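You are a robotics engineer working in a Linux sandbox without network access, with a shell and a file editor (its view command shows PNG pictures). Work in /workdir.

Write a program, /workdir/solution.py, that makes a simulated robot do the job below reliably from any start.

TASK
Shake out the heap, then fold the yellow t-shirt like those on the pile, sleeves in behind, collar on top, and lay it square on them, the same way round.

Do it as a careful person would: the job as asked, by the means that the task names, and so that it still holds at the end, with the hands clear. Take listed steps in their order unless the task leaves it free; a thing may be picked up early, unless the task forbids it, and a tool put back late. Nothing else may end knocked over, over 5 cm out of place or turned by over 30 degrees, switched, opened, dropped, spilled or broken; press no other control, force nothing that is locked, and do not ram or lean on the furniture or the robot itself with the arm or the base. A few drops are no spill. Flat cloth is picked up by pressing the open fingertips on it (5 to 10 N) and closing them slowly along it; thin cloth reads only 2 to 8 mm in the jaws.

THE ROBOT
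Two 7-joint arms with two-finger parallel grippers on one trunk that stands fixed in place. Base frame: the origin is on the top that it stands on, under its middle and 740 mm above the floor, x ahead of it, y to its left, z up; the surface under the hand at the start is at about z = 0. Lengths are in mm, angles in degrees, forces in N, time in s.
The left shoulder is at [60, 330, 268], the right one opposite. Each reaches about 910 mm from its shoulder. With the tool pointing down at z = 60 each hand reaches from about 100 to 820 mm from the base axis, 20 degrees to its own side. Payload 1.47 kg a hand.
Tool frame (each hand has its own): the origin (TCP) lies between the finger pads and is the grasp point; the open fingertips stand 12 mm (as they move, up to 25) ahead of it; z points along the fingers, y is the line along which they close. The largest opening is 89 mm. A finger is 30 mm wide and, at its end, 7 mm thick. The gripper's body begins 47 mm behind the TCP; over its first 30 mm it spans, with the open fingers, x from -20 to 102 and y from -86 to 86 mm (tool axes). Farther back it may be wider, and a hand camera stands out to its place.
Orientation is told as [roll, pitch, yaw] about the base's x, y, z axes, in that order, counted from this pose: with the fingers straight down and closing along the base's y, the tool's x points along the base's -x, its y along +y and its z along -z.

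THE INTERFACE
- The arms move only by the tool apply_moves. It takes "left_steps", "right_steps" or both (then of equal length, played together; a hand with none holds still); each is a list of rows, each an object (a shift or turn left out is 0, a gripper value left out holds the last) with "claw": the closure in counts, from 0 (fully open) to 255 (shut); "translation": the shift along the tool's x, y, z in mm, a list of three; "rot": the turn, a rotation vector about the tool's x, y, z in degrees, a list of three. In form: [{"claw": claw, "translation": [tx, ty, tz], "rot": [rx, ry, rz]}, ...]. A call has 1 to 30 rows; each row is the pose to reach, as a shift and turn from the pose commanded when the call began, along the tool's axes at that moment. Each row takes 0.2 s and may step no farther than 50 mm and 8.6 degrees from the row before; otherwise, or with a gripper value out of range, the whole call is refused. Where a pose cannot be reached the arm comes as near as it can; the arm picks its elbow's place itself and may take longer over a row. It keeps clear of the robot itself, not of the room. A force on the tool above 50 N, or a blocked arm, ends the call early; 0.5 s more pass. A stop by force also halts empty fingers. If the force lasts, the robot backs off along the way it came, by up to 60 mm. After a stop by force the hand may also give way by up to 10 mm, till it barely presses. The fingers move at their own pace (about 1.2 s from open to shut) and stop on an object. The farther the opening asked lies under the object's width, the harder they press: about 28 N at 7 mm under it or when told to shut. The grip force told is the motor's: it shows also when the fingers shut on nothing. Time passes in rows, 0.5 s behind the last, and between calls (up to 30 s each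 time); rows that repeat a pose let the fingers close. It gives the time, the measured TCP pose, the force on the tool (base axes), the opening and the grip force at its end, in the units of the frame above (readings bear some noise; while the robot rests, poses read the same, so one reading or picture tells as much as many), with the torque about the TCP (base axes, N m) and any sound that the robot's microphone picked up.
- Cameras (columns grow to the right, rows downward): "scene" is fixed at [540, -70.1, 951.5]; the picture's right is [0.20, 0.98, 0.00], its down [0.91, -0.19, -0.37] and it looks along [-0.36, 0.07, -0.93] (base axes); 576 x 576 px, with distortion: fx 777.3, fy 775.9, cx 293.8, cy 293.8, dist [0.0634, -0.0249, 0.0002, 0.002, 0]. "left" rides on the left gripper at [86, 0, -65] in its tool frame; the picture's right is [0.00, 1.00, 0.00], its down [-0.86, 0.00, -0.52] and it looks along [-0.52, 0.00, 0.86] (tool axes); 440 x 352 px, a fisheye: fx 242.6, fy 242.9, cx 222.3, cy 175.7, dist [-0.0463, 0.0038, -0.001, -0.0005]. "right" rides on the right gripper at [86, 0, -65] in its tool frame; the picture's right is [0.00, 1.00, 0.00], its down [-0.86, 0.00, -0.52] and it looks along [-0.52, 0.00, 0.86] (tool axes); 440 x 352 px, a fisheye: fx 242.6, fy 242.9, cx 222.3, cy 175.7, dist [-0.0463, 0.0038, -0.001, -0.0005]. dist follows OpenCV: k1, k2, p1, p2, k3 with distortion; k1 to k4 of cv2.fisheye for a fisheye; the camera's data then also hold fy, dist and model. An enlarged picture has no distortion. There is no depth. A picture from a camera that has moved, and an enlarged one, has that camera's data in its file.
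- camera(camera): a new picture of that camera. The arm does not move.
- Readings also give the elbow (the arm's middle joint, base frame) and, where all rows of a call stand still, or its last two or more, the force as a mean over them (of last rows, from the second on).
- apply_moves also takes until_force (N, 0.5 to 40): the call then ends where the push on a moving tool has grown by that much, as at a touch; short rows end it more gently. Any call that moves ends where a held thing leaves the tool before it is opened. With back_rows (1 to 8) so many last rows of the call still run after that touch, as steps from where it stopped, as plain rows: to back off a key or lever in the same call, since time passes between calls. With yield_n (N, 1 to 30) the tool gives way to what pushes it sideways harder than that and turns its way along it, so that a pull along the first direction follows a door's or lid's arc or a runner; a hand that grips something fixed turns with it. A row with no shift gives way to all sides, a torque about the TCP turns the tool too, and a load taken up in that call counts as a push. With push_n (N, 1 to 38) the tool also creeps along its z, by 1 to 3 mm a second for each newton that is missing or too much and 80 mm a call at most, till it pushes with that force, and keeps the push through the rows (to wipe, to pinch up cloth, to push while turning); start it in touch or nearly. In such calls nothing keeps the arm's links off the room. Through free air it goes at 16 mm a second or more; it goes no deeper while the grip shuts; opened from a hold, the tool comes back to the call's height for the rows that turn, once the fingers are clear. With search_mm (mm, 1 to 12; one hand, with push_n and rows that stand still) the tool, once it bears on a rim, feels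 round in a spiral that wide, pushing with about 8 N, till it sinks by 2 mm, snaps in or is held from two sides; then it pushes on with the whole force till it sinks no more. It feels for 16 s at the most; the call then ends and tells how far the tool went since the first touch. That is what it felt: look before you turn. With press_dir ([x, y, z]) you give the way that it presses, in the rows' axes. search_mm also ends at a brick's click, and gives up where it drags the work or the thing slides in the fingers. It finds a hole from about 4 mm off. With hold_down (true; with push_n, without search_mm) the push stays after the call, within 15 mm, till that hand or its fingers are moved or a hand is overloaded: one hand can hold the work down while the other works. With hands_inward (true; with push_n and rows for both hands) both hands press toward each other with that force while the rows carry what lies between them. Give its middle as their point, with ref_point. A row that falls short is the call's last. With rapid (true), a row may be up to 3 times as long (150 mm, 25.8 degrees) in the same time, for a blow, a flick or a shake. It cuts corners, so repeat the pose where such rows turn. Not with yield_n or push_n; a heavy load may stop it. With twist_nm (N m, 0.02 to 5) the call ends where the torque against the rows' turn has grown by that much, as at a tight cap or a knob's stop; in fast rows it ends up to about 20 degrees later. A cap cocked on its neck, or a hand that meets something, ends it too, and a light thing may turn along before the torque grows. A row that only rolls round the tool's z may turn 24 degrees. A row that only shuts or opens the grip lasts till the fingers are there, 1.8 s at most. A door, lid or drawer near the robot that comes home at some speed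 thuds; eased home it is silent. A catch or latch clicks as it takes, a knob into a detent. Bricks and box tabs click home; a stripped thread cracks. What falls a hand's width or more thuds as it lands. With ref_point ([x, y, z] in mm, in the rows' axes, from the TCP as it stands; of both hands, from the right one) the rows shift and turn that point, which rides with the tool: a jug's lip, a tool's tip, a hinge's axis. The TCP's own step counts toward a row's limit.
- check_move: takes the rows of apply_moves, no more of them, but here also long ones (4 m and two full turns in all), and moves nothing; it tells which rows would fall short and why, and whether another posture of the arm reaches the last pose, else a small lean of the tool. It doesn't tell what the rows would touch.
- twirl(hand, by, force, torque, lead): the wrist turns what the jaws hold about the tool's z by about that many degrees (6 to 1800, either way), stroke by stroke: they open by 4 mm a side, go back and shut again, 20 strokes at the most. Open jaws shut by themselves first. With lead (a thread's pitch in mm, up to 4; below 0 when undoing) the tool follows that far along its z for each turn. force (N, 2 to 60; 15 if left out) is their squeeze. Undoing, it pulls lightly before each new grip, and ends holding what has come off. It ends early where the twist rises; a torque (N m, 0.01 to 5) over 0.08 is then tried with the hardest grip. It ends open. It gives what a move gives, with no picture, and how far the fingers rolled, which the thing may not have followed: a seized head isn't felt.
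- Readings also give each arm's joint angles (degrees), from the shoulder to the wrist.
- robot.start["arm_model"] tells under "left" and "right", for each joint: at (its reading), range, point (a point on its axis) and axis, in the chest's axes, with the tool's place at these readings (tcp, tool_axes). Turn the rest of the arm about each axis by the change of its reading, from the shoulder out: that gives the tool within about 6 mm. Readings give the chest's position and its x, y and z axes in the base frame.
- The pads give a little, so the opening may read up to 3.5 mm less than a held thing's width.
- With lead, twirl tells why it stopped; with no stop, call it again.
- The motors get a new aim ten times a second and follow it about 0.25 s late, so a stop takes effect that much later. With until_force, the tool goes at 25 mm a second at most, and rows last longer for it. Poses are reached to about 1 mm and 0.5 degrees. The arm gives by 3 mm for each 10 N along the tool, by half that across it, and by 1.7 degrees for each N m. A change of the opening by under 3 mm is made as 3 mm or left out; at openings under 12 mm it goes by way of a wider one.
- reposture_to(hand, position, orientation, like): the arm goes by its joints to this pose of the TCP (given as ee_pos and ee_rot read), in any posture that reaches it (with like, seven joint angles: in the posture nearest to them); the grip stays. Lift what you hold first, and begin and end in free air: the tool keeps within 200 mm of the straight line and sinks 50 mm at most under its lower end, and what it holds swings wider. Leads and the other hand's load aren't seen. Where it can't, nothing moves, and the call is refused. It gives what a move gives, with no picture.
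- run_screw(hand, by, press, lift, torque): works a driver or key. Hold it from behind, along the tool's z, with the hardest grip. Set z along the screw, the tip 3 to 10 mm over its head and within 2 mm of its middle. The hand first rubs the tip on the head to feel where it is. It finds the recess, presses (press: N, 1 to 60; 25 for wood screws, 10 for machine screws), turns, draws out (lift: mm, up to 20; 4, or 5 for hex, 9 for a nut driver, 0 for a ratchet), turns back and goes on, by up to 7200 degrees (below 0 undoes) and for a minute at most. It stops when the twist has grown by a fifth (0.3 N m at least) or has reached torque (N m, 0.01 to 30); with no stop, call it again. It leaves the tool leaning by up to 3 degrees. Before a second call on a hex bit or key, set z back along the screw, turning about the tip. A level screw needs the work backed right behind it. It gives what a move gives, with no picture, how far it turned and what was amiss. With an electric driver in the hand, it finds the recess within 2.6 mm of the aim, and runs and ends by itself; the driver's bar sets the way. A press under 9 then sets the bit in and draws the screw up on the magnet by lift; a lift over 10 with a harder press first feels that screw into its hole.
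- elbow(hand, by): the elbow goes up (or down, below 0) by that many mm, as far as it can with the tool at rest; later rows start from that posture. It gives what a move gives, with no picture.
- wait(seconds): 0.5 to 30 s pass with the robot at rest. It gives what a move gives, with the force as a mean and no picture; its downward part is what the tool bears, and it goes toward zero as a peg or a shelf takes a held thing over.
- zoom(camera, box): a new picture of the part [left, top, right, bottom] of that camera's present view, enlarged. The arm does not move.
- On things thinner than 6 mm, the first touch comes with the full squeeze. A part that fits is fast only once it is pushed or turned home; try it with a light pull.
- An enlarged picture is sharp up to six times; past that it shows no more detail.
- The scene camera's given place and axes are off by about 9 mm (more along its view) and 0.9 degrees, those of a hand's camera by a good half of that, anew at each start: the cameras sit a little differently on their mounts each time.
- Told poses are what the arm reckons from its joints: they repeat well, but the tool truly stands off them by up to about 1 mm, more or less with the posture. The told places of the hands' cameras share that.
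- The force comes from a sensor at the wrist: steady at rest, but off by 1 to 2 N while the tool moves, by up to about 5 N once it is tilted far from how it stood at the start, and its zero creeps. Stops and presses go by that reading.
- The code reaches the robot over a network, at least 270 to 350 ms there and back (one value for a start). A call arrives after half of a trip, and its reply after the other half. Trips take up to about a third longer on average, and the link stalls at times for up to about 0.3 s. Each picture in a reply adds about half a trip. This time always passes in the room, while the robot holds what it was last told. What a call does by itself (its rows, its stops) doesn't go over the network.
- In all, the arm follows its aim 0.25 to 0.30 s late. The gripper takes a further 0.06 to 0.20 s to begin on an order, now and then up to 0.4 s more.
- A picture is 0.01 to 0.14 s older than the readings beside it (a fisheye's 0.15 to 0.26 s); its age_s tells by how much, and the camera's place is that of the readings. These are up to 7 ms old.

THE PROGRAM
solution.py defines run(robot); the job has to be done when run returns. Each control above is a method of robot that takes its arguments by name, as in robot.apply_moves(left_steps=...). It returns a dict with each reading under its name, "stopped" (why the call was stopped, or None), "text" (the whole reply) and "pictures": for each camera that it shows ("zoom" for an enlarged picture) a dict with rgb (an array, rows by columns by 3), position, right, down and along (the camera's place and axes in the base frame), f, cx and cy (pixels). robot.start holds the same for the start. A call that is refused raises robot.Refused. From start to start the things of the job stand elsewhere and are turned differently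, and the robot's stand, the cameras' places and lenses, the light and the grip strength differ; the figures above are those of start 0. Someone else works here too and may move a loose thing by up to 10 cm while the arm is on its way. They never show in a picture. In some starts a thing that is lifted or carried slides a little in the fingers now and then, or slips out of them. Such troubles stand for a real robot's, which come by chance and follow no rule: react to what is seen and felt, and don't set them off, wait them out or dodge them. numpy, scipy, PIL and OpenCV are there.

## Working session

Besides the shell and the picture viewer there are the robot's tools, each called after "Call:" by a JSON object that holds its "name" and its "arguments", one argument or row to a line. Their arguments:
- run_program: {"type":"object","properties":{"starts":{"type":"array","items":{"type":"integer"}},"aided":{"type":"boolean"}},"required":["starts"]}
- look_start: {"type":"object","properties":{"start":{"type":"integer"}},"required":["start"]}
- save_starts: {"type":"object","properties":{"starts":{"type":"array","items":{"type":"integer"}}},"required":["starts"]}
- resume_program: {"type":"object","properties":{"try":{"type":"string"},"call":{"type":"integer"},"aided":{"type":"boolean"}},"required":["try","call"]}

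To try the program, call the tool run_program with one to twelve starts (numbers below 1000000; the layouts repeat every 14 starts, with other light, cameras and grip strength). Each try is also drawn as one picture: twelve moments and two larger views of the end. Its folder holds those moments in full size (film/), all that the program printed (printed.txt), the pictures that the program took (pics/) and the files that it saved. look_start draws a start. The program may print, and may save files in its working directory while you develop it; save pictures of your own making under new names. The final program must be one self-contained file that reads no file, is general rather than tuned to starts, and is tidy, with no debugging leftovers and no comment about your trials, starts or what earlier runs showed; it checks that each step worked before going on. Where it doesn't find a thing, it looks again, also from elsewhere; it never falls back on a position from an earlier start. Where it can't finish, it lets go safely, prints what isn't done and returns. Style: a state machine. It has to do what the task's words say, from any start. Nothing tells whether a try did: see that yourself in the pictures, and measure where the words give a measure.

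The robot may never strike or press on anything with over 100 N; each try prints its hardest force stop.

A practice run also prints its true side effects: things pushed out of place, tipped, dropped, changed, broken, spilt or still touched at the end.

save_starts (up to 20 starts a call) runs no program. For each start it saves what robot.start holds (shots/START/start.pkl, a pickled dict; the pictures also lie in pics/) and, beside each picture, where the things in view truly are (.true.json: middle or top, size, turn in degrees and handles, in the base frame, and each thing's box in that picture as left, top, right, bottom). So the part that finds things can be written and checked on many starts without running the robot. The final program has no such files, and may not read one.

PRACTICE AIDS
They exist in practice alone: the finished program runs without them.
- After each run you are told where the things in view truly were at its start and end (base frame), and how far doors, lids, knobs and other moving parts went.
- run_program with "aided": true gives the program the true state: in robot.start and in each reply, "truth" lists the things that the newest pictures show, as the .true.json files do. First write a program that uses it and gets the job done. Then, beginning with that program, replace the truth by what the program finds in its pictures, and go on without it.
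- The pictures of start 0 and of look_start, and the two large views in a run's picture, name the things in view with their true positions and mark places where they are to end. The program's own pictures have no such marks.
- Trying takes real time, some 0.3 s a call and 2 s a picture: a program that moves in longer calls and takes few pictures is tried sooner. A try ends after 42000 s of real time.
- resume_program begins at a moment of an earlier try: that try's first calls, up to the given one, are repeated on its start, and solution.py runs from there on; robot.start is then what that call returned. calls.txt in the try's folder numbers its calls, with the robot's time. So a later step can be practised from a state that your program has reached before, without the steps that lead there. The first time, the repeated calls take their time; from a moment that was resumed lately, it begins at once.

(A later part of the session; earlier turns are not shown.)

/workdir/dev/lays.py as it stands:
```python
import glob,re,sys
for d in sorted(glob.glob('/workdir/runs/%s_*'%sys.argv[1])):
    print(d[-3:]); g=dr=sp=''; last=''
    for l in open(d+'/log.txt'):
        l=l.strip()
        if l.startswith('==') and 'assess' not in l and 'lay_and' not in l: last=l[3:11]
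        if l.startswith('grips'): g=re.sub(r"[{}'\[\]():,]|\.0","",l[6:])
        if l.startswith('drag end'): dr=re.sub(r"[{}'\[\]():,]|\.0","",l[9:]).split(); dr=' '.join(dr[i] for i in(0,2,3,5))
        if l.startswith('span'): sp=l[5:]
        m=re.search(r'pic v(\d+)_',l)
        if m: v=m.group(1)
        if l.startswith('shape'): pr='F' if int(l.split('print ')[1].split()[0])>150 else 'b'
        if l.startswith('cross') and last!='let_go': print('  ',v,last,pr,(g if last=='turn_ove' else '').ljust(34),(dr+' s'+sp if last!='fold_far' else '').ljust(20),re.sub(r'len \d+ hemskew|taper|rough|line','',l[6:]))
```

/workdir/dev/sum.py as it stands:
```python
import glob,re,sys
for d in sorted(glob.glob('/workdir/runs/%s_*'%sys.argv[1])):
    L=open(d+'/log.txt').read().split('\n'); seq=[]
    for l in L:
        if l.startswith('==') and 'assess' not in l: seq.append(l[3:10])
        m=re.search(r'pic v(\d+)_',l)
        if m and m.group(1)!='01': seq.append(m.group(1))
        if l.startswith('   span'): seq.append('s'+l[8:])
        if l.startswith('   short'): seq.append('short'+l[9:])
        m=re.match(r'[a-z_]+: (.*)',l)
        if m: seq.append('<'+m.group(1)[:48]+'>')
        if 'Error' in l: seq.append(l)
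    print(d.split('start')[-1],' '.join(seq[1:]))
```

Call:
{"name": "run_program", "arguments": {
  "starts": [238,210,294,286,287,288,291,292,283,285,293,290],
  "aided": true
}}

```text
start 238: the program ran to its end; ended at 929 s after 268 calls; force stops 0; side effects: none; picture: runs/043_start238/film.png
truly, at the start (base frame, mm): yellow t-shirt middle [383.0, -9.0, 30.0], its own corners (two of the hem, then the upper outer ends) [[449.0, 38.0, 2.0], [369.0, 18.0, 4.0], [325.0, 55.0, 1.0], [487.0, -23.0, 1.0]], the middle of its top edge [301.0, -69.0, 9.0], 18% lying open; folded red t-shirt middle [475.0, -272.0, 31.0], turned 140.0 degrees; folded grey t-shirt middle [479.0, -277.0, 10.0], turned 137.0 degrees; black thumb nut middle [671.0, -287.0, 7.0], turned 45.0 degrees
truly, at the end (base frame, mm): yellow t-shirt middle [259.0, 62.0, 5.0], its own corners (two of the hem, then the upper outer ends) [[521.0, -40.0, 2.0], [355.0, -181.0, 7.0], [109.0, 121.0, 5.0], [330.0, 260.0, -58.0]], the middle of its top edge [109.0, 207.0, 2.0], 75% lying open; black thumb nut middle [713.0, -245.0, 7.0], turned 45.0 degrees; black thumb nut middle [671.0, -287.0, 7.0], turned 45.0 degrees; folded red t-shirt middle [480.0, -274.0, 31.0], turned 141.0 degrees; folded grey t-shirt middle [482.0, -279.0, 10.0], turned 138.0 degrees; new element middle [831.0, -343.0, 19.0], turned 135.0 degrees
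truly, parts that move: spare sealer arm turns from 0 (shut) to 115 (open) degrees: 115 at the start, 115 to 115 on the way, 115 at the end

start 210: the program ran to its end; ended at 917 s after 269 calls; force stops 0; side effects: none; picture: runs/043_start210/film.png
truly, at the start (base frame, mm): yellow t-shirt middle [383.0, -9.0, 30.0], its own corners (two of the hem, then the upper outer ends) [[449.0, 38.0, 2.0], [369.0, 18.0, 4.0], [325.0, 55.0, 1.0], [487.0, -23.0, 1.0]], the middle of its top edge [301.0, -69.0, 9.0], 18% lying open; folded red t-shirt middle [475.0, -272.0, 31.0], turned 140.0 degrees; folded grey t-shirt middle [479.0, -277.0, 10.0], turned 137.0 degrees; black thumb nut middle [671.0, -287.0, 7.0], turned 45.0 degrees; black thumb nut middle [713.0, -245.0, 7.0], turned 45.0 degrees
truly, at the end (base frame, mm): yellow t-shirt middle [258.0, 64.0, 3.0], its own corners (two of the hem, then the upper outer ends) [[527.0, -23.0, 2.0], [384.0, -167.0, 14.0], [120.0, 108.0, 5.0], [306.0, 283.0, -70.0]], the middle of its top edge [92.0, 204.0, 2.0], 75% lying open; black thumb nut middle [713.0, -245.0, 7.0], turned 45.0 degrees; black thumb nut middle [671.0, -287.0, 7.0], turned 45.0 degrees; folded red t-shirt middle [475.0, -272.0, 31.0], turned 140.0 degrees; folded grey t-shirt middle [479.0, -277.0, 10.0], turned 137.0 degrees; new element middle [831.0, -343.0, 19.0], turned 135.0 degrees
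truly, parts that move: spare sealer arm turns from 0 (shut) to 115 (open) degrees: 115 at the start, 115 to 115 on the way, 115 at the end

start 294: the program ran to its end; ended at 907 s after 267 calls; force stops 0; side effects: none; picture: runs/043_start294/film.png
truly, at the start (base frame, mm): yellow t-shirt middle [383.0, -8.0, 30.0], its own corners (two of the hem, then the upper outer ends) [[449.0, 39.0, 2.0], [368.0, 19.0, 4.0], [325.0, 56.0, 1.0], [487.0, -22.0, 1.0]], the middle of its top edge [301.0, -69.0, 9.0], 18% lying open; folded red t-shirt middle [475.0, -272.0, 31.0], turned 140.0 degrees; folded grey t-shirt middle [479.0, -277.0, 10.0], turned 138.0 degrees; black thumb nut middle [671.0, -287.0, 7.0], turned 45.0 degrees
truly, at the end (base frame, mm): yellow t-shirt middle [209.0, 87.0, 6.0], its own corners (two of the hem, then the upper outer ends) [[460.0, -4.0, 3.0], [324.0, 265.0, -85.0], [160.0, 143.0, 1.0], [276.0, -72.0, 23.0]], the middle of its top edge [80.0, 84.0, 51.0], 62% lying open; black thumb nut middle [713.0, -244.0, 7.0], turned 45.0 degrees; black thumb nut middle [671.0, -287.0, 7.0], turned 45.0 degrees; folded red t-shirt middle [475.0, -272.0, 31.0], turned 140.0 degrees; folded grey t-shirt middle [479.0, -277.0, 10.0], turned 138.0 degrees; new element middle [831.0, -343.0, 19.0], turned 135.0 degrees
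truly, parts that move: spare sealer arm turns from 0 (shut) to 115 (open) degrees: 115 at the start, 115 to 115 on the way, 115 at the end

start 286: the program ran to its end; ended at 773 s after 231 calls; force stops 0; side effects: none; picture: runs/043_start286/film.png
truly, at the start (base frame, mm): yellow t-shirt middle [313.0, -166.0, 30.0], its own corners (two of the hem, then the upper outer ends) [[394.0, -167.0, 2.0], [317.0, -135.0, 4.0], [304.0, -80.0, 1.0], [389.0, -239.0, 1.0]], the middle of its top edge [211.0, -166.0, 9.0], 18% lying open; folded red t-shirt middle [264.0, -434.0, 31.0], turned 86.0 degrees; folded grey t-shirt middle [266.0, -433.0, 10.0], turned 83.0 degrees; black thumb nut middle [372.0, -577.0, 7.0], turned 0.0 degrees; black thumb nut middle [432.0, -577.0, 7.0], turned 0.0 degrees; jaw cover middle [358.0, -730.0, 21.0], turned 90.0 degrees; burnt element middle [402.0, -730.0, 19.0], turned 90.0 degrees; new element middle [446.0, -730.0, 19.0], turned 90.0 degrees; spare sealer middle [267.0, -730.0, 56.0], turned 90.0 degrees; strip rest middle [402.0, -730.0, 8.0], turned 90.0 degrees
truly, at the end (base frame, mm): yellow t-shirt middle [291.0, -435.0, 54.0], its own corners (two of the hem, then the upper outer ends) [[176.0, -491.0, 50.0], [198.0, -371.0, 48.0], [252.0, -393.0, 67.0], [274.0, -509.0, 50.0]], the middle of its top edge [161.0, -429.0, 43.0], 29% lying open; folded red t-shirt middle [270.0, -437.0, 31.0], turned 87.0 degrees; folded grey t-shirt middle [272.0, -438.0, 10.0], turned 84.0 degrees; black thumb nut middle [372.0, -577.0, 7.0], turned 0.0 degrees; black thumb nut middle [432.0, -577.0, 7.0], turned 0.0 degrees; white sample pot middle [437.0, 595.0, 20.0], turned 90.0 degrees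; red sample pot middle [352.0, 595.0, 20.0], turned 90.0 degrees
truly, parts that move: spare sealer arm turns from 0 (shut) to 115 (open) degrees: 115 at the start, 115 to 115 on the way, 115 at the end

start 287: the program ran to its end; ended at 400 s after 119 calls; force stops 0; side effects: none; picture: runs/043_start287/film.png
truly, at the start (base frame, mm): yellow t-shirt middle [311.0, -318.0, 30.0], its own corners (two of the hem, then the upper outer ends) [[392.0, -326.0, 2.0], [318.0, -288.0, 4.0], [309.0, -232.0, 1.0], [381.0, -397.0, 1.0]], the middle of its top edge [210.0, -311.0, 9.0], 18% lying open; folded red t-shirt middle [172.0, -569.0, 31.0], turned 98.0 degrees; folded grey t-shirt middle [172.0, -578.0, 10.0], turned 95.0 degrees
truly, at the end (base frame, mm): yellow t-shirt middle [187.0, -572.0, 54.0], its own corners (two of the hem, then the upper outer ends) [[92.0, -660.0, 48.0], [75.0, -521.0, 43.0], [122.0, -550.0, 62.0], [185.0, -661.0, 52.0]], the middle of its top edge [63.0, -600.0, 43.0], 29% lying open; folded red t-shirt middle [172.0, -569.0, 31.0], turned 98.0 degrees; white sample pot middle [387.0, 445.0, 20.0], turned 90.0 degrees; folded grey t-shirt middle [172.0, -578.0, 10.0], turned 95.0 degrees; red sample pot middle [302.0, 445.0, 20.0], turned 90.0 degrees; green sample pot middle [302.0, 535.0, 20.0], turned 90.0 degrees; black thumb nut middle [322.0, -727.0, 7.0], turned 0.0 degrees; black thumb nut middle [382.0, -727.0, 7.0], turned 0.0 degrees; orange sample pot middle [382.0, 625.0, 20.0], turned 90.0 degrees
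truly, parts that move: spare sealer arm turns from 0 (shut) to 115 (open) degrees: 115 at the start, 115 to 115 on the way, 115 at the end

start 288: the program ran to its end; ended at 339 s after 101 calls; force stops 0; side effects: none; picture: runs/043_start288/film.png
truly, at the start (base frame, mm): yellow t-shirt middle [269.0, -308.0, 30.0], its own corners (two of the hem, then the upper outer ends) [[341.0, -344.0, 2.0], [286.0, -282.0, 4.0], [298.0, -227.0, 1.0], [305.0, -407.0, 1.0]], the middle of its top edge [177.0, -263.0, 9.0], 18% lying open; folded red t-shirt middle [198.0, -584.0, 31.0], turned 89.0 degrees; folded grey t-shirt middle [201.0, -586.0, 10.0], turned 86.0 degrees; black thumb nut middle [322.0, -727.0, 7.0], turned 0.0 degrees; black thumb nut middle [382.0, -727.0, 7.0], turned 0.0 degrees
truly, at the end (base frame, mm): yellow t-shirt middle [193.0, -585.0, 54.0], its own corners (two of the hem, then the upper outer ends) [[99.0, -642.0, 47.0], [103.0, -513.0, 48.0], [143.0, -547.0, 70.0], [136.0, -691.0, 52.0]], the middle of its top edge [67.0, -586.0, 22.0], 29% lying open; folded red t-shirt middle [198.0, -584.0, 31.0], turned 89.0 degrees; white sample pot middle [387.0, 445.0, 20.0], turned 90.0 degrees; folded grey t-shirt middle [201.0, -586.0, 10.0], turned 86.0 degrees; red sample pot middle [302.0, 445.0, 20.0], turned 90.0 degrees; black thumb nut middle [322.0, -727.0, 7.0], turned 0.0 degrees; green sample pot middle [302.0, 535.0, 20.0], turned 90.0 degrees; black thumb nut middle [382.0, -727.0, 7.0], turned 0.0 degrees; orange sample pot middle [382.0, 625.0, 20.0], turned 90.0 degrees; spare sealer middle [217.0, -880.0, 56.0], turned 90.0 degrees

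start 291: the program ran to its end; ended at 895 s after 263 calls; force stops 0; side effects: none; picture: runs/043_start291/film.png
truly, at the start (base frame, mm): yellow t-shirt middle [303.0, -295.0, 30.0], its own corners (two of the hem, then the upper outer ends) [[384.0, -302.0, 2.0], [310.0, -265.0, 4.0], [300.0, -209.0, 1.0], [374.0, -373.0, 1.0]], the middle of its top edge [202.0, -289.0, 9.0], 18% lying open; folded red t-shirt middle [216.0, -575.0, 31.0], turned 94.0 degrees; folded grey t-shirt middle [216.0, -581.0, 10.0], turned 92.0 degrees; black thumb nut middle [382.0, -727.0, 7.0], turned 0.0 degrees; black thumb nut middle [322.0, -727.0, 7.0], turned 0.0 degrees
truly, at the end (base frame, mm): yellow t-shirt middle [229.0, -582.0, 54.0], its own corners (two of the hem, then the upper outer ends) [[119.0, -640.0, 46.0], [118.0, -519.0, 48.0], [180.0, -545.0, 67.0], [242.0, -642.0, 50.0]], the middle of its top edge [101.0, -602.0, 43.0], 29% lying open; folded red t-shirt middle [214.0, -576.0, 31.0], turned 95.0 degrees; white sample pot middle [387.0, 445.0, 20.0], turned 90.0 degrees; folded grey t-shirt middle [214.0, -582.0, 10.0], turned 92.0 degrees; red sample pot middle [302.0, 445.0, 20.0], turned 90.0 degrees; black thumb nut middle [322.0, -727.0, 7.0], turned 0.0 degrees; green sample pot middle [302.0, 535.0, 20.0], turned 90.0 degrees; black thumb nut middle [382.0, -727.0, 7.0], turned 0.0 degrees; orange sample pot middle [382.0, 625.0, 20.0], turned 90.0 degrees
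truly, parts that move: spare sealer arm turns from 0 (shut) to 115 (open) degrees: 115 at the start, 115 to 115 on the way, 115 at the end

start 292: the program ran to its end; ended at 322 s after 97 calls; force stops 0; side effects: none; picture: runs/043_start292/film.png
truly, at the start (base frame, mm): yellow t-shirt middle [386.0, -54.0, 30.0], its own corners (two of the hem, then the upper outer ends) [[464.0, -74.0, 2.0], [397.0, -25.0, 4.0], [397.0, 32.0, 1.0], [441.0, -142.0, 1.0]], the middle of its top edge [286.0, -29.0, 9.0], 18% lying open; black thumb nut middle [432.0, -477.0, 7.0], turned 0.0 degrees; folded red t-shirt middle [320.0, -339.0, 31.0], turned 82.0 degrees; black thumb nut middle [372.0, -477.0, 7.0], turned 0.0 degrees; folded grey t-shirt middle [323.0, -335.0, 10.0], turned 80.0 degrees; new element middle [446.0, -630.0, 19.0], turned 90.0 degrees; burnt element middle [402.0, -630.0, 19.0], turned 90.0 degrees; jaw cover middle [358.0, -630.0, 21.0], turned 90.0 degrees; strip rest middle [402.0, -630.0, 8.0], turned 90.0 degrees; spare sealer middle [267.0, -630.0, 56.0], turned 90.0 degrees
truly, at the end (base frame, mm): yellow t-shirt middle [328.0, -339.0, 53.0], its own corners (two of the hem, then the upper outer ends) [[215.0, -355.0, 49.0], [233.0, -243.0, 51.0], [295.0, -303.0, 62.0], [304.0, -416.0, 50.0]], the middle of its top edge [201.0, -333.0, 40.0], 28% lying open; folded red t-shirt middle [320.0, -339.0, 31.0], turned 82.0 degrees; folded grey t-shirt middle [323.0, -335.0, 10.0], turned 80.0 degrees; black thumb nut middle [372.0, -477.0, 7.0], turned 0.0 degrees; black thumb nut middle [432.0, -477.0, 7.0], turned 0.0 degrees

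start 283: the program ran to its end; ended at 945 s after 263 calls; force stops 0; side effects: none; picture: runs/043_start283/film.png
truly, at the start (base frame, mm): yellow t-shirt middle [359.0, -59.0, 30.0], its own corners (two of the hem, then the upper outer ends) [[440.0, -55.0, 2.0], [361.0, -28.0, 4.0], [345.0, 27.0, 1.0], [439.0, -127.0, 1.0]], the middle of its top edge [257.0, -65.0, 9.0], 18% lying open; folded red t-shirt middle [281.0, -333.0, 31.0], turned 89.0 degrees; folded grey t-shirt middle [284.0, -336.0, 10.0], turned 87.0 degrees; black thumb nut middle [432.0, -477.0, 7.0], turned 0.0 degrees; black thumb nut middle [372.0, -477.0, 7.0], turned 0.0 degrees
truly, at the end (base frame, mm): yellow t-shirt middle [310.0, -333.0, 54.0], its own corners (two of the hem, then the upper outer ends) [[192.0, -367.0, 50.0], [201.0, -265.0, 43.0], [269.0, -306.0, 58.0], [307.0, -411.0, 50.0]], the middle of its top edge [183.0, -343.0, 45.0], 26% lying open; black thumb nut middle [432.0, -477.0, 7.0], turned 0.0 degrees; folded red t-shirt middle [281.0, -334.0, 31.0], turned 89.0 degrees; black thumb nut middle [372.0, -477.0, 7.0], turned 0.0 degrees; folded grey t-shirt middle [284.0, -336.0, 10.0], turned 87.0 degrees; new element middle [446.0, -630.0, 19.0], turned 90.0 degrees; burnt element middle [402.0, -630.0, 19.0], turned 90.0 degrees
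truly, parts that move: spare sealer arm turns from 0 (shut) to 115 (open) degrees: 115 at the start, 115 to 115 on the way, 115 at the end

start 285: the program ran to its end; ended at 372 s after 112 calls; force stops 0; side effects: none; picture: runs/043_start285/film.png
truly, at the start (base frame, mm): yellow t-shirt middle [332.0, -160.0, 30.0], its own corners (two of the hem, then the upper outer ends) [[410.0, -177.0, 2.0], [342.0, -131.0, 4.0], [340.0, -74.0, 1.0], [391.0, -247.0, 1.0]], the middle of its top edge [231.0, -140.0, 9.0], 18% lying open; folded red t-shirt middle [279.0, -434.0, 31.0], turned 91.0 degrees; folded grey t-shirt middle [282.0, -438.0, 10.0], turned 89.0 degrees; black thumb nut middle [372.0, -577.0, 7.0], turned 0.0 degrees; black thumb nut middle [432.0, -577.0, 7.0], turned 0.0 degrees; spare sealer middle [267.0, -730.0, 56.0], turned 90.0 degrees; jaw cover middle [358.0, -730.0, 21.0], turned 90.0 degrees; burnt element middle [402.0, -730.0, 19.0], turned 90.0 degrees; new element middle [446.0, -730.0, 19.0], turned 90.0 degrees; strip rest middle [402.0, -730.0, 8.0], turned 90.0 degrees; scrap tray middle [157.0, -710.0, 13.0], turned 90.0 degrees
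truly, at the end (base frame, mm): yellow t-shirt middle [290.0, -442.0, 54.0], its own corners (two of the hem, then the upper outer ends) [[176.0, -526.0, 51.0], [187.0, -419.0, 57.0], [242.0, -419.0, 67.0], [295.0, -514.0, 50.0]], the middle of its top edge [165.0, -453.0, 43.0], 29% lying open; folded red t-shirt middle [279.0, -434.0, 31.0], turned 91.0 degrees; folded grey t-shirt middle [282.0, -438.0, 10.0], turned 89.0 degrees; black thumb nut middle [372.0, -577.0, 7.0], turned 0.0 degrees; black thumb nut middle [432.0, -577.0, 7.0], turned 0.0 degrees; white sample pot middle [437.0, 595.0, 20.0], turned 90.0 degrees; red sample pot middle [352.0, 595.0, 20.0], turned 90.0 degrees
truly, parts that move: spare sealer arm turns from 0 (shut) to 115 (open) degrees: 115 at the start, 115 to 115 on the way, 115 at the end

start 293: the program ran to its end; ended at 1026 s after 300 calls; force stops 0; side effects: none; picture: runs/043_start293/film.png
truly, at the start (base frame, mm): yellow t-shirt middle [329.0, -149.0, 30.0], its own corners (two of the hem, then the upper outer ends) [[399.0, -189.0, 2.0], [348.0, -125.0, 4.0], [363.0, -70.0, 1.0], [360.0, -250.0, 1.0]], the middle of its top edge [240.0, -100.0, 9.0], 18% lying open; black thumb nut middle [372.0, -577.0, 7.0], turned 0.0 degrees; black thumb nut middle [432.0, -577.0, 7.0], turned 0.0 degrees; folded red t-shirt middle [278.0, -428.0, 31.0], turned 97.0 degrees; folded grey t-shirt middle [278.0, -436.0, 10.0], turned 95.0 degrees; jaw cover middle [358.0, -730.0, 21.0], turned 90.0 degrees; burnt element middle [402.0, -730.0, 19.0], turned 90.0 degrees; new element middle [446.0, -730.0, 19.0], turned 90.0 degrees; strip rest middle [402.0, -730.0, 8.0], turned 90.0 degrees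; spare sealer middle [267.0, -730.0, 56.0], turned 90.0 degrees; scrap tray middle [157.0, -710.0, 13.0], turned 90.0 degrees; spare sealer arm middle [267.0, -931.0, 245.0], turned to 115.0 degrees (shut 0.0, open 115.0)
truly, at the end (base frame, mm): yellow t-shirt middle [268.0, -94.0, 7.0], its own corners (two of the hem, then the upper outer ends) [[428.0, -195.0, 2.0], [491.0, -14.0, 8.0], [175.0, 177.0, 8.0], [346.0, -230.0, 1.0]], the middle of its top edge [309.0, -39.0, 2.0], 52% lying open; folded red t-shirt middle [275.0, -428.0, 31.0], turned 96.0 degrees; black thumb nut middle [432.0, -577.0, 7.0], turned 0.0 degrees; folded grey t-shirt middle [275.0, -435.0, 10.0], turned 93.0 degrees; black thumb nut middle [372.0, -577.0, 7.0], turned 0.0 degrees
truly, parts that move: spare sealer arm turns from 0 (shut) to 115 (open) degrees: 115 at the start, 115 to 115 on the way, 115 at the end

start 290: the program ran to its end; ended at 360 s after 109 calls; force stops 0; side effects: none; picture: runs/043_start290/film.png
truly, at the start (base frame, mm): yellow t-shirt middle [344.0, -24.0, 30.0], its own corners (two of the hem, then the upper outer ends) [[425.0, -24.0, 2.0], [348.0, 7.0, 4.0], [335.0, 62.0, 1.0], [420.0, -97.0, 1.0]], the middle of its top edge [242.0, -25.0, 9.0], 18% lying open; black thumb nut middle [432.0, -477.0, 7.0], turned 0.0 degrees; black thumb nut middle [372.0, -477.0, 7.0], turned 0.0 degrees; folded red t-shirt middle [296.0, -334.0, 31.0], turned 89.0 degrees; folded grey t-shirt middle [298.0, -336.0, 10.0], turned 86.0 degrees; new element middle [446.0, -630.0, 19.0], turned 90.0 degrees; burnt element middle [402.0, -630.0, 19.0], turned 90.0 degrees; jaw cover middle [358.0, -630.0, 21.0], turned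 90.0 degrees; strip rest middle [402.0, -630.0, 8.0], turned 90.0 degrees; spare sealer middle [267.0, -630.0, 56.0], turned 90.0 degrees
truly, at the end (base frame, mm): yellow t-shirt middle [310.0, -332.0, 54.0], its own corners (two of the hem, then the upper outer ends) [[203.0, -410.0, 48.0], [230.0, -286.0, 51.0], [251.0, -266.0, 64.0], [295.0, -398.0, 50.0]], the middle of its top edge [170.0, -334.0, 37.0], 30% lying open; folded red t-shirt middle [296.0, -334.0, 31.0], turned 89.0 degrees; folded grey t-shirt middle [298.0, -336.0, 10.0], turned 86.0 degrees; black thumb nut middle [372.0, -477.0, 7.0], turned 0.0 degrees; black thumb nut middle [432.0, -477.0, 7.0], turned 0.0 degrees
```

```bash
cd /workdir && python3 dev/sum.py 043 2>&1 | cut -c1-900
```

```text
210 02 spread 03 shake_o s315 04 take_ed shake_o s316 take_sl 05 06 07 08 lay_and s394 09 turn_ov lay_and s412 10 turn_ov lay_and s417 11 turn_ov lay_and s412 12 turn_ov lay_and s434 13 turn_ov lay_and s403 14 turn_ov lay_and s405 15 turn_ov lay_and s413 16 turn_ov lay_and s406 17 turn_ov lay_and s418 18 turn_ov lay_and s410 19 take_ed shake_o s393 20 take_ed shake_o s337 21 take_ed shake_o s317 take_sl 22 <the collar is not seen> let_go 23 take_ed shake_o s417 24 take_ed shake_o s319 take_sl 25 <the collar is not seen> let_go 26 take_ed shake_o s438 27 take_ed shake_o s319 take_sl 28 29 lay_and s389 30 turn_ov lay_and s411 31 turn_ov lay_and s415 32 fold_fa <the left hand holds no cloth> let_go 33 fold_fa <the left hand holds no cloth> let_go 34
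238 02 spread 03 shake_o s342 04 take_ed shake_o s307 take_sl 05 <the collar is not seen> let_go 06 take_ed shake_o s412 07 take_ed shake_o s330 take_sl 08 lay_and s387 09 take_ed spread 10 shake_o s448 11 take_ed shake_o s297 12 take_ed shake_o s178 13 take_ed shake_o s323 14 take_ed shake_o s423 15 take_ed shake_o s318 take_sl 16 17 lay_and s391 18 turn_ov lay_and s424 19 fold_fa 20 fold_cu 21 turn_ov lay_and s421 22 turn_ov take_ed <the right hand holds no cloth> let_go 23 turn_ov take_ed shake_o s238 24 take_ed shake_o s358 25 take_ed shake_o s326 take_sl 26 27 28 29 lay_and s388 30 turn_ov lay_and s341 31 turn_ov lay_and s418 32 turn_ov lay_and s411 33 turn_ov lay_and s418 34 turn_ov lay_and s417 35
283 02 spread 03 shake_o s321 04 take_ed shake_o s349 05 take_ed shake_o s338 06 take_ed shake_o s298 take_sl 07 lay_and s395 08 turn_ov lay_and s390 09 turn_ov lay_and s396 10 turn_ov lay_and s404 11 turn_ov lay_and s392 12 turn_ov lay_and s396 13 turn_ov lay_and s406 14 turn_ov lay_and s403 15 turn_ov lay_and s407 16 fold_fa 17 fold_in 18 carry 19 20 short40 [[-17, -13, 90, -20, 13, 90], [-19, -13, 90, -41, 14, 90], [-19, -13, 90, -38, 14, 90], [-19, -13, 90, -34, 13, 90], [-19, -13, 90, -30, 13, 90]] pat inspect 21 lay_aga <the cloth is out of reach> let_go 22 spread 23 shake_o s303 24 take_ed shake_o s352 25 take_ed shake_o s343 26 take_ed shake_o s281 take_sl 27 lay_and s375 28 turn_ov lay_and s403 29 turn_ov lay_and s401 30 fold_fa 31 fold_in 32 carry 33 34 short40 [[-17, -13, 90, -20, 13, 90], [-19, -13, 90, -39, 14, 90], [-19, -13, 90, -37, 14, 90], [-19, -13, 90, -32, 13, 90], [
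285 02 spread 03 shake_o s333 04 take_ed shake_o s334 05 take_ed shake_o s355 06 take_ed shake_o s323 take_sl 07 lay_and s401 08 turn_ov lay_and s404 09 turn_ov lay_and s396 10 fold_fa 11 fold_in 12 carry 13 14 short40 [[-3, -22, 91, -20, 13, 91], [-17, -20, 91, -21, 13, 91], [-17, -20, 91, -20, 13, 91], [-24, -20, 91, -20, 13, 91], [-16, -20, 91, -20, 13, 91]] pat inspect 15
286 02 spread 03 shake_o s336 04 take_ed shake_o s326 05 take_ed shake_o s348 06 take_ed shake_o s316 take_sl 07 08 09 lay_and s397 10 turn_ov lay_and s392 11 turn_ov lay_and s394 12 fold_fa 13 fold_in 14 carry 15 16 short40 [[-4, -20, 86, -19, 15, 86], [-18, -17, 86, -23, 15, 86], [-17, -17, 86, -22, 15, 86], [-25, -17, 86, -20, 15, 86], [-16, -17, 86, -19, 15, 86]] pat inspect 17 lay_aga short40 [[-3, -21, 266, -19, 15, 266], [-17, -12, 266, -23, 15, 266], [-17, -13, 266, -22, 15, 266], [-16, -14, 266, -19, 15, 266], [-16, -14, 266, -19, 15, 266]] pat inspect 18 lay_aga short40 [[-3, -21, 266, -19, 15, 266], [-17, -12, 266, -22, 15, 266], [-17, -13, 266, -21, 15, 266], [-16, -14, 266, -19, 15, 266], [-15, -15, 266, -19, 15, 266]] pat inspect 19 spread 20 shake_o s344 21 take_ed shake_o s235 22 take_ed shake_o s373 23 take_ed shake_o s317 take_sl 24 25 lay_and s394 26 turn_ov lay_and s3
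287 02 spread 03 shake_o s417 04 take_ed shake_o s366 05 take_ed shake_o s331 take_sl 06 07 lay_and s398 08 turn_ov lay_and s406 09 turn_ov lay_and s399 10 turn_ov lay_and s395 11 fold_fa 12 fold_in 13 carry 14 15 short70 [[-10, -44, 97, -21, 11, 97], [-26, -45, 97, -21, 3, 97], [-25, -45, 97, -21, 11, 97], [-24, -37, 97, -21, 11, 97], [-24, -37, 97, -21, 11, 97]] pat inspect 16
288 02 spread 03 shake_o s428 04 take_ed shake_o s358 05 take_ed shake_o s332 take_sl 06 lay_and s398 07 turn_ov lay_and s409 08 fold_fa 09 turn_ov <the left hand holds no cloth> let_go 10 fold_in 11 carry 12 13 short40 [[-8, -54, 88, -19, 14, 88], [-33, -45, 88, -19, 14, 88], [-33, -45, 88, -19, 14, 88], [-32, -46, 88, -19, 14, 88], [-31, -46, 88, -19, 14, 88]] pat inspect 14
290 02 spread 03 shake_o s326 04 take_ed shake_o s335 05 take_ed shake_o s331 06 take_ed shake_o s293 take_sl 07 lay_and s392 08 turn_ov lay_and s406 09 turn_ov lay_and s401 10 fold_fa 11 fold_in 12 carry 13 14 short40 [[-17, -13, 90, -20, 13, 90], [-19, -13, 90, -37, 14, 90], [-19, -13, 90, -34, 14, 90], [-19, -13, 90, -30, 13, 90], [-19, -13, 90, -26, 13, 90]] pat inspect 15
291 02 spread 03 shake_o s310 04 take_ed shake_o s414 05 take_ed shake_o s406 06 take_ed spread 07 shake_o s383 08 take_ed shake_o s328 take_sl 09 10 11 12 lay_and s357 13 turn_ov lay_and s317 14 turn_ov lay_and s409 15 fold_fa 16 fold_in 17 carry 18 19 short40 [[-8, -55, 93, -20, 12, 273], [-33, -46, 93, -20, 12, 273], [-32, -46, 93, -20, 12, 273], [-31, -46, 93, -20, 12, 273], [-30, -46, 93, -20, 12, 273]] pat inspect 20 lay_aga short40 [[0, -48, 93, -20, 12, 273], [-16, -46, 93, -20, 12, 273], [-16, -46, 93, -20, 12, 273], [-23, -46, 93, -20, 12, 273], [-30, -46, 93, -20, 12, 273]] pat inspect 21 lay_aga short40 [[0, -50, 93, -20, 12, 273], [-16, -48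, 93, -20, 12, 273], [-16, -48, 93, -20, 12, 273], [-23, -48, 93, -20, 12, 273], [-30, -48, 93, -20, 12, 273]] pat inspect 22 spread 23 shake_o s366 24 take_ed shake_o s520 25 take_ed shake_o s324 26 take_ed shake_o s311 take_sl 27 lay_and
292 02 spread 03 shake_o s330 04 take_ed shake_o s304 take_sl 05 lay_and s408 06 turn_ov lay_and s398 07 turn_ov lay_and s412 08 fold_fa 09 fold_in 10 carry 11 12 short40 [[-14, -20, 81, -17, 16, 81], [-21, -10, 81, -33, 19, 81], [-21, -10, 81, -30, 18, 81], [-21, -10, 81, -25, 17, 81], [-21, -11, 81, -20, 17, 81]] pat inspect 13
293 02 spread 03 shake_o s357 04 take_ed shake_o s331 05 take_ed shake_o s340 06 take_ed shake_o s323 take_sl 07 lay_and s407 08 turn_ov lay_and s414 09 turn_ov lay_and s401 10 fold_fa 11 fold_in 12 carry 13 14 short40 [[-5, -20, 96, -21, 11, 96], [-17, -20, 96, -21, 11, 96], [-17, -20, 96, -21, 11, 96], [-24, -12, 96, -21, 11, 96], [-24, -20, 96, -21, 11, 96]] pat inspect 15 lay_aga short40 [[-12, -20, 276, -21, 11, 276], [-17, -17, 276, -23, 11, 276], [-17, -17, 276, -22, 11, 276], [-16, -17, 276, -21, 11, 276], [-16, -18, 276, -21, 11, 276]] pat inspect 16 lay_aga short40 [[-11, -22, 276, -21, 11, 276], [-17, -19, 276, -21, 11, 276], [-16, -19, 276, -21, 11, 276], [-16, -19, 276, -21, 11, 276], [-15, -19, 276, -21, 11, 276]] pat inspect 17 spread <[176.2, -322.8, 105.3]> <[0.3, -41.5, -133.1]> <[-0.3, -0.1, -0.2]> <[0.0, -0.09, 0.05]> <50.5> <0.0> <[196.1, 152.0, 464.2]> <an arm fell 
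294 02 spread 03 shake_o s330 04 take_ed shake_o s341 05 take_ed shake_o s345 06 take_ed shake_o s310 take_sl 07 <the collar is not seen> let_go 08 take_ed shake_o s387 09 take_ed shake_o s327 take_sl 10 11 lay_and s406 12 turn_ov lay_and s401 13 turn_ov lay_and s413 14 turn_ov lay_and s430 <the left hand holds no cloth> let_go 15 spread 16 shake_o s383 17 take_ed shake_o s414 18 take_ed shake_o s319 take_sl 19 20 lay_and s401 21 turn_ov lay_and s408 22 turn_ov lay_and s412 23 fold_fa <the cloth is out of reach> let_go 24 fold_fa <the cloth is out of reach> let_go 25 fold_fa <the cloth is out of reach> let_go 26 spread 27 shake_o s369 28 take_ed shake_o s263 29 take_ed shake_o s440 30 take_ed shake_o s311 take_sl 31 <the collar is not seen> let_go 32 take_ed shake_o s288 33 take_ed shake_o s351 34 take_ed shake_o s232 35
```

```bash
cd /workdir && python3 dev/lays.py 043 2>&1 | cut -c1-220
```

```text
210
   09 take_sle b                                    70 93 87 45 s394     w 234 276  1.2  6.0  7/3/2 beyond 90 ang -5.3 near 63 collar 84  96 errs [-1, 4]
   10 turn_ove F l 310 24 175 0 r 271 -370 265 0    80 70 50 50 s412     w 276 310  2.5  4.9  4/1/2 beyond 12 ang -9.6 near 112 collar 126  96 errs [2, 1]
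   11 turn_ove b l 389 -16 170 0 r 329 -406 260 0   70 56 60 64 s417     w 287 274  0.9  1.8  4/1/1 beyond 70 ang 2.4 near 77 collar 90  96 errs [-3, 1]
   12 turn_ove F l 330 34 2 0 r 341 -362 92 0       100 97 50 45 s412    w 279 257  2.1  3.0  4/4/1 beyond 59 ang 0.9 near 95 collar 122  96 errs [-3, 1]
   13 turn_ove b l 316 31 1 0 r 332 -372 91 0       90 115 70 82 s434    w 277 211  0.4  9.1  7/2/1 beyond 94 ang 5.8 near 101 collar 54  96 errs [-3, 1]
   14 turn_ove F l 326 31 6 0 r 331 -350 96 0       90 115 50 45 s403    w 268 294  1.6  3.8  3/1/1 beyond 33 ang -7.9 near 108 collar 132  96 errs [-3, 1]
   15 turn_ove b l 386 -20 172 0 r 322 -384 262 0   74 45 50 45 s405     w 290 279  0.7  1.5  8/2/1 beyond 62 ang 2.1 near 76 collar 95  96 errs [-8, 3]
   16 turn_ove F l 330 35 2 0 r 343 -355 92 0       100 89 50 48 s413    w 277 294  2.4  2.4  6/1/1 beyond 34 ang -5.4 near 100 collar 122  96 errs [-10, 0]
   17 turn_ove b l 383 -12 175 0 r 332 -387 265 0   77 45 51 45 s406     w 278 326  0.8  6.7  6/2/1 beyond 3 ang -9.9 near 107 collar 145  96 errs [-5, -2]
   18 turn_ove F l 387 -25 170 0 r 335 -418 80 0    76 45 54 45 s418     w 278 266  0.7  1.8  7/1/1 beyond 64 ang 0.1 near 91 collar 84  96 errs [-10, -5]
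   19 turn_ove b l 337 19 180 0 r 332 -367 90 0     77 45 56 45 s410     w 277 309  1.2  4.6  5/1/1 beyond 20 ang -7.9 near 103 collar 129  96 errs [-7, -7]
   30 take_sle b                                    70 93 87 45 s389     w 244 283  0.5  5.6  8/1/1 beyond 78 ang -4.2 near 69 collar 80  96 errs [-7, -7]
   31 turn_ove F l 308 47 -4 0 r 294 -350 86 0      100 91 59 45 s411    w 291 313  2.6  3.1  4/1/1 beyond 5 ang -6.5 near 105 collar 123  96 errs [-3, -5]
   32 turn_ove b l 386 10 173 0 r 347 -389 83 0     74 45 57 45 s415     w 291 299  0.3  1.0  4/1/1 beyond 24 ang -1.8 near 94 collar 111  96 errs [-4, -3]
238
   09 take_sle b                                    70 91 88 45 s387     w 132 256  28.2  50.3  34/1/4 beyond 25 ang -60.8 near 96 collar inf  96 errs [-1, 4]
   18 take_sle F                                    70 91 88 45 s391     w 254 281  0.0  3.9  9/1/2 beyond 77 ang -5.9 near 73 collar 81  96 errs [-1, 4]
   19 turn_ove b l 323 42 -6 0 r 289 -352 84 0      100 99 50 49 s424    w 275 304  2.7  4.0  4/1/1 beyond 22 ang -7.4 near 103 collar 123  96 errs [0, 0]
   20 fold_far b                                                         w 214 288  2.8  10.4  4/34/2 beyond 35 ang -8.0 near 104 collar 121  96 errs [0, 0]
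   21 fold_cuf b                                    100 99 50 49 s424    w 223 257  0.4  4.8  4/5/1 beyond 5 ang -5.0 near 103 collar 122  96 errs [0, 0]
   22 turn_ove F l 342 17 173 0 r 286 -375 263 0    80 70 52 45 s421     w 283 227  1.2  8.0  23/5/1 beyond 113 ang 10.3 near 73 collar 102  96 errs [0, 0]
   30 take_sle F                                    70 91 88 45 s388     w 254 282  10.9  4.8  5/1/1 beyond 61 ang -7.0 near 85 collar 94  96 errs [0, 0]
   31 turn_ove b l 344 23 173 0 r 302 -300 263 0    80 70 52 45 s341     w 290 284  1.6  0.9  4/1/1 beyond 44 ang 0.3 near 88 collar 112  96 errs [0, 0]
   32 turn_ove F l 357 22 180 0 r 350 -373 270 0    70 50 52 45 s418     w 281 284  0.1  0.4  6/2/1 beyond 43 ang -2.3 near 93 collar 102  96 errs [-5, -1]
   33 turn_ove b l 361 17 178 0 r 335 -372 88 0     73 45 53 45 s411     w 286 304  1.0  2.5  3/2/2 beyond 12 ang -5.0 near 103 collar 132  96 errs [-4, -1]
   34 turn_ove F l 389 -13 175 0 r 344 -403 265 0   72 45 53 45 s418     w 291 293  0.3  0.3  5/1/1 beyond 36 ang -0.5 near 86 collar 117  96 errs [-7, 1]
   35 turn_ove b l 364 14 179 0 r 352 -371 269 0    75 45 51 45 s417     w 292 298  0.6  0.7  6/4/1 beyond 29 ang -1.7 near 90 collar 127  96 errs [-8, 3]
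283
   08 take_sle b                                    124 45 169 45 s395   w 221 277  0.9  8.1  11/2/13 beyond 81 ang -5.3 near 146 collar 84  175 errs [-1, 4]
   09 turn_ove F l 395 199 175 0 r 348 -175 265 0   149 45 129 45 s390   w 281 288  0.8  1.0  11/1/1 beyond 92 ang 1.3 near 158 collar 108  175 errs [-3, 5]
   10 turn_ove b l 437 223 181 0 r 419 -163 271 0   151 45 128 45 s396   w 274 286  0.0  1.7  10/1/1 beyond 92 ang 0.7 near 154 collar 101  175 errs [-5, 4]
   11 turn_ove F l 422 221 181 0 r 410 -169 271 0   154 45 129 45 s404   w 282 285  0.7  0.4  10/1/1 beyond 90 ang 1.4 near 155 collar 99  175 errs [-8, 5]
   12 turn_ove b l 427 218 181 0 r 416 -166 271 0   157 45 127 45 s392   w 268 306  0.1  5.4  5/1/1 beyond 79 ang -2.2 near 154 collar 119  175 errs [-4, 2]
   13 turn_ove F l 445 200 178 0 r 407 -182 268 0   152 45 131 45 s396   w 272 294  2.1  3.1  9/1/1 beyond 87 ang -1.3 near 154 collar 115  175 errs [-4, 0]
   14 turn_ove b l 442 203 179 0 r 407 -176 269 0   152 45 133 45 s406   w 259 303  5.7  6.3  11/2/1 beyond 77 ang -4.0 near 153 collar 99  175 errs [-4, 0]
   15 turn_ove F l 424 209 176 0 r 392 -173 266 0   152 45 133 45 s403   w 262 272  2.2  1.4  9/6/2 beyond 107 ang 1.7 near 157 collar 122  175 errs [-4, 0]
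   16 turn_ove b l 443 202 182 0 r 404 -174 272 0   152 45 133 45 s407   w 275 286  2.1  1.5  7/3/1 beyond 92 ang 1.1 near 155 collar 106  175 errs [-6, -1]
   17 fold_far b                                                         w 207 204  0.2  0.4  7/4/1 beyond 3 ang 3.3 near 157 collar 105  175 errs [-6, -1]
   28 take_sle b                                    124 45 169 45 s375   w 239 295  2.7  8.4  12/2/1 beyond 65 ang -5.4 near 150 collar inf  175 errs [-6, -1]
   29 turn_ove F l 396 236 175 0 r 368 -149 265 0   154 45 133 45 s403   w 293 288  1.5  0.7  8/1/1 beyond 83 ang 3.4 near 157 collar 113  175 errs [-8, 5]
   30 turn_ove b l 441 223 183 0 r 433 -164 273 0   156 45 128 45 s401   w 283 298  0.1  2.1  4/2/2 beyond 81 ang 0.7 near 158 collar 113  175 errs [-6, 6]
   31 fold_far b                                                         w 190 210  0.1  2.8  6/6/3 beyond 4 ang 2.6 near 160 collar 111  175 errs [-6, 6]
285
   08 take_sle b                                    123 45 168 45 s401   w 264 279  2.2  2.1  6/2/1 beyond 83 ang 1.5 near 148 collar 81  175 errs [-1, 4]
   09 turn_ove F l 397 185 181 0 r 398 -203 271 0   148 45 128 45 s404   w 282 295  0.1  1.9  9/1/1 beyond 91 ang 1.6 near 151 collar 108  175 errs [-2, 4]
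   10 turn_ove b l 431 175 182 0 r 421 -217 272 0   149 45 128 45 s396   w 276 291  0.2  2.1  7/2/1 beyond 94 ang 2.5 near 148 collar 107  175 errs [-4, 2]
   11 fold_far b                                                         w 205 222  1.3  2.3  9/2/1 beyond 3 ang 3.9 near 149 collar 108  175 errs [-4, 2]
286
   10 take_sle b                                    123 45 168 45 s397   w 233 286  0.8  7.7  7/2/3 beyond 84 ang -5.0 near 148 collar 84  175 errs [-1, 4]
   11 turn_ove F l 407 167 175 0 r 362 -215 265 0   148 45 128 45 s392   w 274 306  0.9  4.5  15/1/1 beyond 79 ang -2.0 near 151 collar 117  175 errs [2, 1]
   12 turn_ove b l 445 167 178 0 r 408 -219 268 0   145 45 131 45 s394   w 288 303  0.3  2.2  4/2/1 beyond 87 ang 2.6 near 148 collar 116  175 errs [3, 3]
   13 fold_far b                                                         w 207 232  0.1  3.5  4/2/2 beyond 3 ang 4.1 near 150 collar 116  175 errs [3, 3]
   26 take_sle F                                    123 45 168 45 s394   w 229 294  5.6  9.6  7/1/10 beyond 66 ang -8.2 near 142 collar inf  175 errs [3, 3]
   27 turn_ove b l 397 170 172 0 r 351 -210 262 0   144 45 129 45 s397   w 275 300  0.2  3.6  4/2/1 beyond 90 ang 0.3 near 150 collar 113  175 errs [4, 0]
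   28 fold_far b                                                         w 209 227  4.1  2.5  5/3/2 beyond 4 ang 4.3 near 151 collar 114  175 errs [4, 0]
287
   08 take_sle F                                    93 45 137 45 s398    w 256 314  0.2  8.8  5/3/2 beyond 48 ang -8.1 near 120 collar 89  145 errs [-1, 4]
   09 turn_ove b l 394 182 172 0 r 347 -203 262 0   118 45 110 71 s406   w 275 310  0.2  4.9  7/2/1 beyond 39 ang -4.9 near 129 collar 132  145 errs [3, 1]
   10 turn_ove F l 433 127 175 0 r 379 -253 265 0   118 45 100 45 s399   w 287 286  1.2  0.2  7/1/1 beyond 73 ang 2.8 near 120 collar 100  145 errs [-2, 2]
   11 turn_ove b l 394 190 183 0 r 389 -200 273 0   118 45 99 45 s395    w 286 300  0.9  2.0  8/3/1 beyond 58 ang 0.6 near 120 collar 109  145 errs [-1, 3]
   12 fold_far b                                                         w 211 225  3.3  1.9  8/3/4 beyond 2 ang 3.4 near 121 collar 111  145 errs [-1, 3]
288
   07 take_sle F                                    96 45 140 45 s398    w 266 295  2.0  4.2  7/2/1 beyond 47 ang -3.4 near 131 collar 84  146 errs [-1, 4]
   08 turn_ove b l 393 194 177 0 r 371 -190 267 0   121 45 120 82 s409   w 282 301  1.1  2.7  6/1/1 beyond 45 ang -1.4 near 128 collar 123  146 errs [2, 5]
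   09 fold_far b                                                         w 208 223  2.5  2.1  9/12/2 beyond 12 ang 2.1 near 132 collar 127  146 errs [2, 5]
290
   08 take_sle b                                    123 45 167 45 s392   w 210 300  1.6  13.2  10/2/3 beyond 72 ang -10.4 near 142 collar inf  175 errs [-1, 4]
   09 turn_ove F l 402 193 170 0 r 331 -191 260 0   148 45 127 45 s406   w 279 301  0.1  3.0  8/1/1 beyond 82 ang 0.0 near 157 collar 114  175 errs [-1, 2]
   10 turn_ove b l 446 213 180 0 r 420 -175 270 0   147 45 129 45 s401   w 286 295  1.2  1.2  9/1/1 beyond 91 ang 2.2 near 154 collar 114  175 errs [-2, 3]
   11 fold_far b                                                         w 209 229  0.0  2.8  7/3/3 beyond 3 ang 3.2 near 156 collar 118  175 errs [-2, 3]
291
   13 take_sle b                                    94 45 138 45 s357    w 260 283  11.0  4.1  3/1/10 beyond 85 ang -2.2 near 116 collar 85  146 errs [-1, 4]
   14 turn_ove F l 380 172 178 0 r 356 -124 268 0   119 45 98 45 s317    w 285 283  0.4  0.2  6/3/2 beyond 60 ang 3.0 near 128 collar 103  146 errs [-1, 4]
   15 turn_ove b l 405 164 183 0 r 403 -219 273 0   119 45 110 70 s409   w 272 303  1.4  4.4  10/4/1 beyond 59 ang -1.9 near 121 collar 113  146 errs [0, 0]
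   16 fold_far b                                                         w 202 227  2.3  3.5  9/3/4 beyond 5 ang 2.2 near 122 collar 116  146 errs [0, 0]
   28 take_sle F                                    93 45 138 45 s402    w 254 299  0.2  6.7  5/4/1 beyond 70 ang -4.9 near 115 collar 82  146 errs [0, 0]
   29 turn_ove b l 379 180 175 0 r 337 -203 265 0   117 45 110 62 s401   w 289 304  0.8  2.0  8/1/1 beyond 56 ang 0.5 near 118 collar 117  146 errs [2, 2]
   30 fold_far b                                                         w 213 227  3.5  2.0  6/4/2 beyond 2 ang 3.8 near 120 collar 117  146 errs [2, 2]
292
   06 take_sle b                                    123 45 168 45 s408   w 237 251  4.8  2.0  7/4/1 beyond 117 ang 1.9 near 155 collar 91  175 errs [-1, 4]
   07 turn_ove F l 410 193 182 0 r 371 -172 272 0   148 45 128 45 s398   w 286 275  0.5  1.6  7/1/1 beyond 105 ang 5.7 near 155 collar 101  175 errs [-6, 5]
   08 turn_ove b l 423 235 186 0 r 427 -149 276 0   153 45 126 45 s412   w 282 294  0.9  1.6  3/1/1 beyond 94 ang 3.2 near 158 collar 114  175 errs [-8, 5]
   09 fold_far b                                                         w 197 217  0.4  2.8  3/2/2 beyond 3 ang 4.4 near 161 collar 114  175 errs [-8, 5]
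293
   08 take_sle b                                    122 45 167 45 s407   w 266 283  0.6  2.4  7/3/1 beyond 94 ang 1.5 near 146 collar 89  175 errs [-1, 4]
   09 turn_ove F l 407 185 182 0 r 403 -205 272 0   147 45 127 45 s414   w 290 304  1.2  1.9  6/3/1 beyond 70 ang -0.0 near 159 collar 123  175 errs [0, 5]
   10 turn_ove b l 463 159 180 0 r 431 -228 270 0   146 45 125 45 s401   w 275 303  0.1  3.9  5/3/0 beyond 88 ang 0.1 near 150 collar 120  175 errs [1, 2]
   11 fold_far b                                                         w 211 235  3.8  3.3  5/3/4 beyond 4 ang 2.5 near 151 collar 123  175 errs [1, 2]
   26 take_sle F                                    122 45 167 45 s402   w 253 289  1.8  5.2  5/2/1 beyond 90 ang -4.0 near 148 collar 88  175 errs [1, 2]
   27 turn_ove b l 423 170 176 0 r 377 -215 266 0   145 45 129 45 s405   w 291 306  0.7  2.1  5/2/1 beyond 76 ang 2.0 near 154 collar 116  175 errs [2, 3]
   28 fold_far b                                                         w 209 230  0.2  3.0  5/3/2 beyond 3 ang 3.7 near 156 collar 115  175 errs [2, 3]
294
   12 take_sle b                                    70 93 87 45 s406     w 238 275  3.3  5.3  7/1/1 beyond 88 ang -1.6 near 59 collar 79  94 errs [-1, 4]
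   13 turn_ove F l 310 37 -2 0 r 293 -353 268 0     90 103 60 72 s401    w 270 313  3.3  6.1  5/1/1 beyond 6 ang -11.7 near 116 collar 131  94 errs [4, 0]
   14 turn_ove b l 385 -8 168 0 r 321 -406 258 0    80 66 51 45 s413     w 290 285  0.2  0.7  4/1/1 beyond 39 ang -0.6 near 94 collar 100  94 errs [-1, 2]
   21 take_sle b                                    70 93 87 45 s401     w 237 284  0.8  6.8  9/2/5 beyond 79 ang -4.2 near 63 collar 85  94 errs [-1, 2]
   22 turn_ove F l 305 35 -4 0 r 286 -360 266 0     100 101 50 47 s408   w 283 289  0.9  0.8  3/1/1 beyond 36 ang -3.8 near 98 collar 116  94 errs [-4, 2]
   23 turn_ove b l 374 5 176 0 r 337 -377 86 0      80 65 50 47 s412     w 276 305  0.4  4.0  4/1/1 beyond 24 ang -6.8 near 103 collar 124  94 errs [-2, 0]
```

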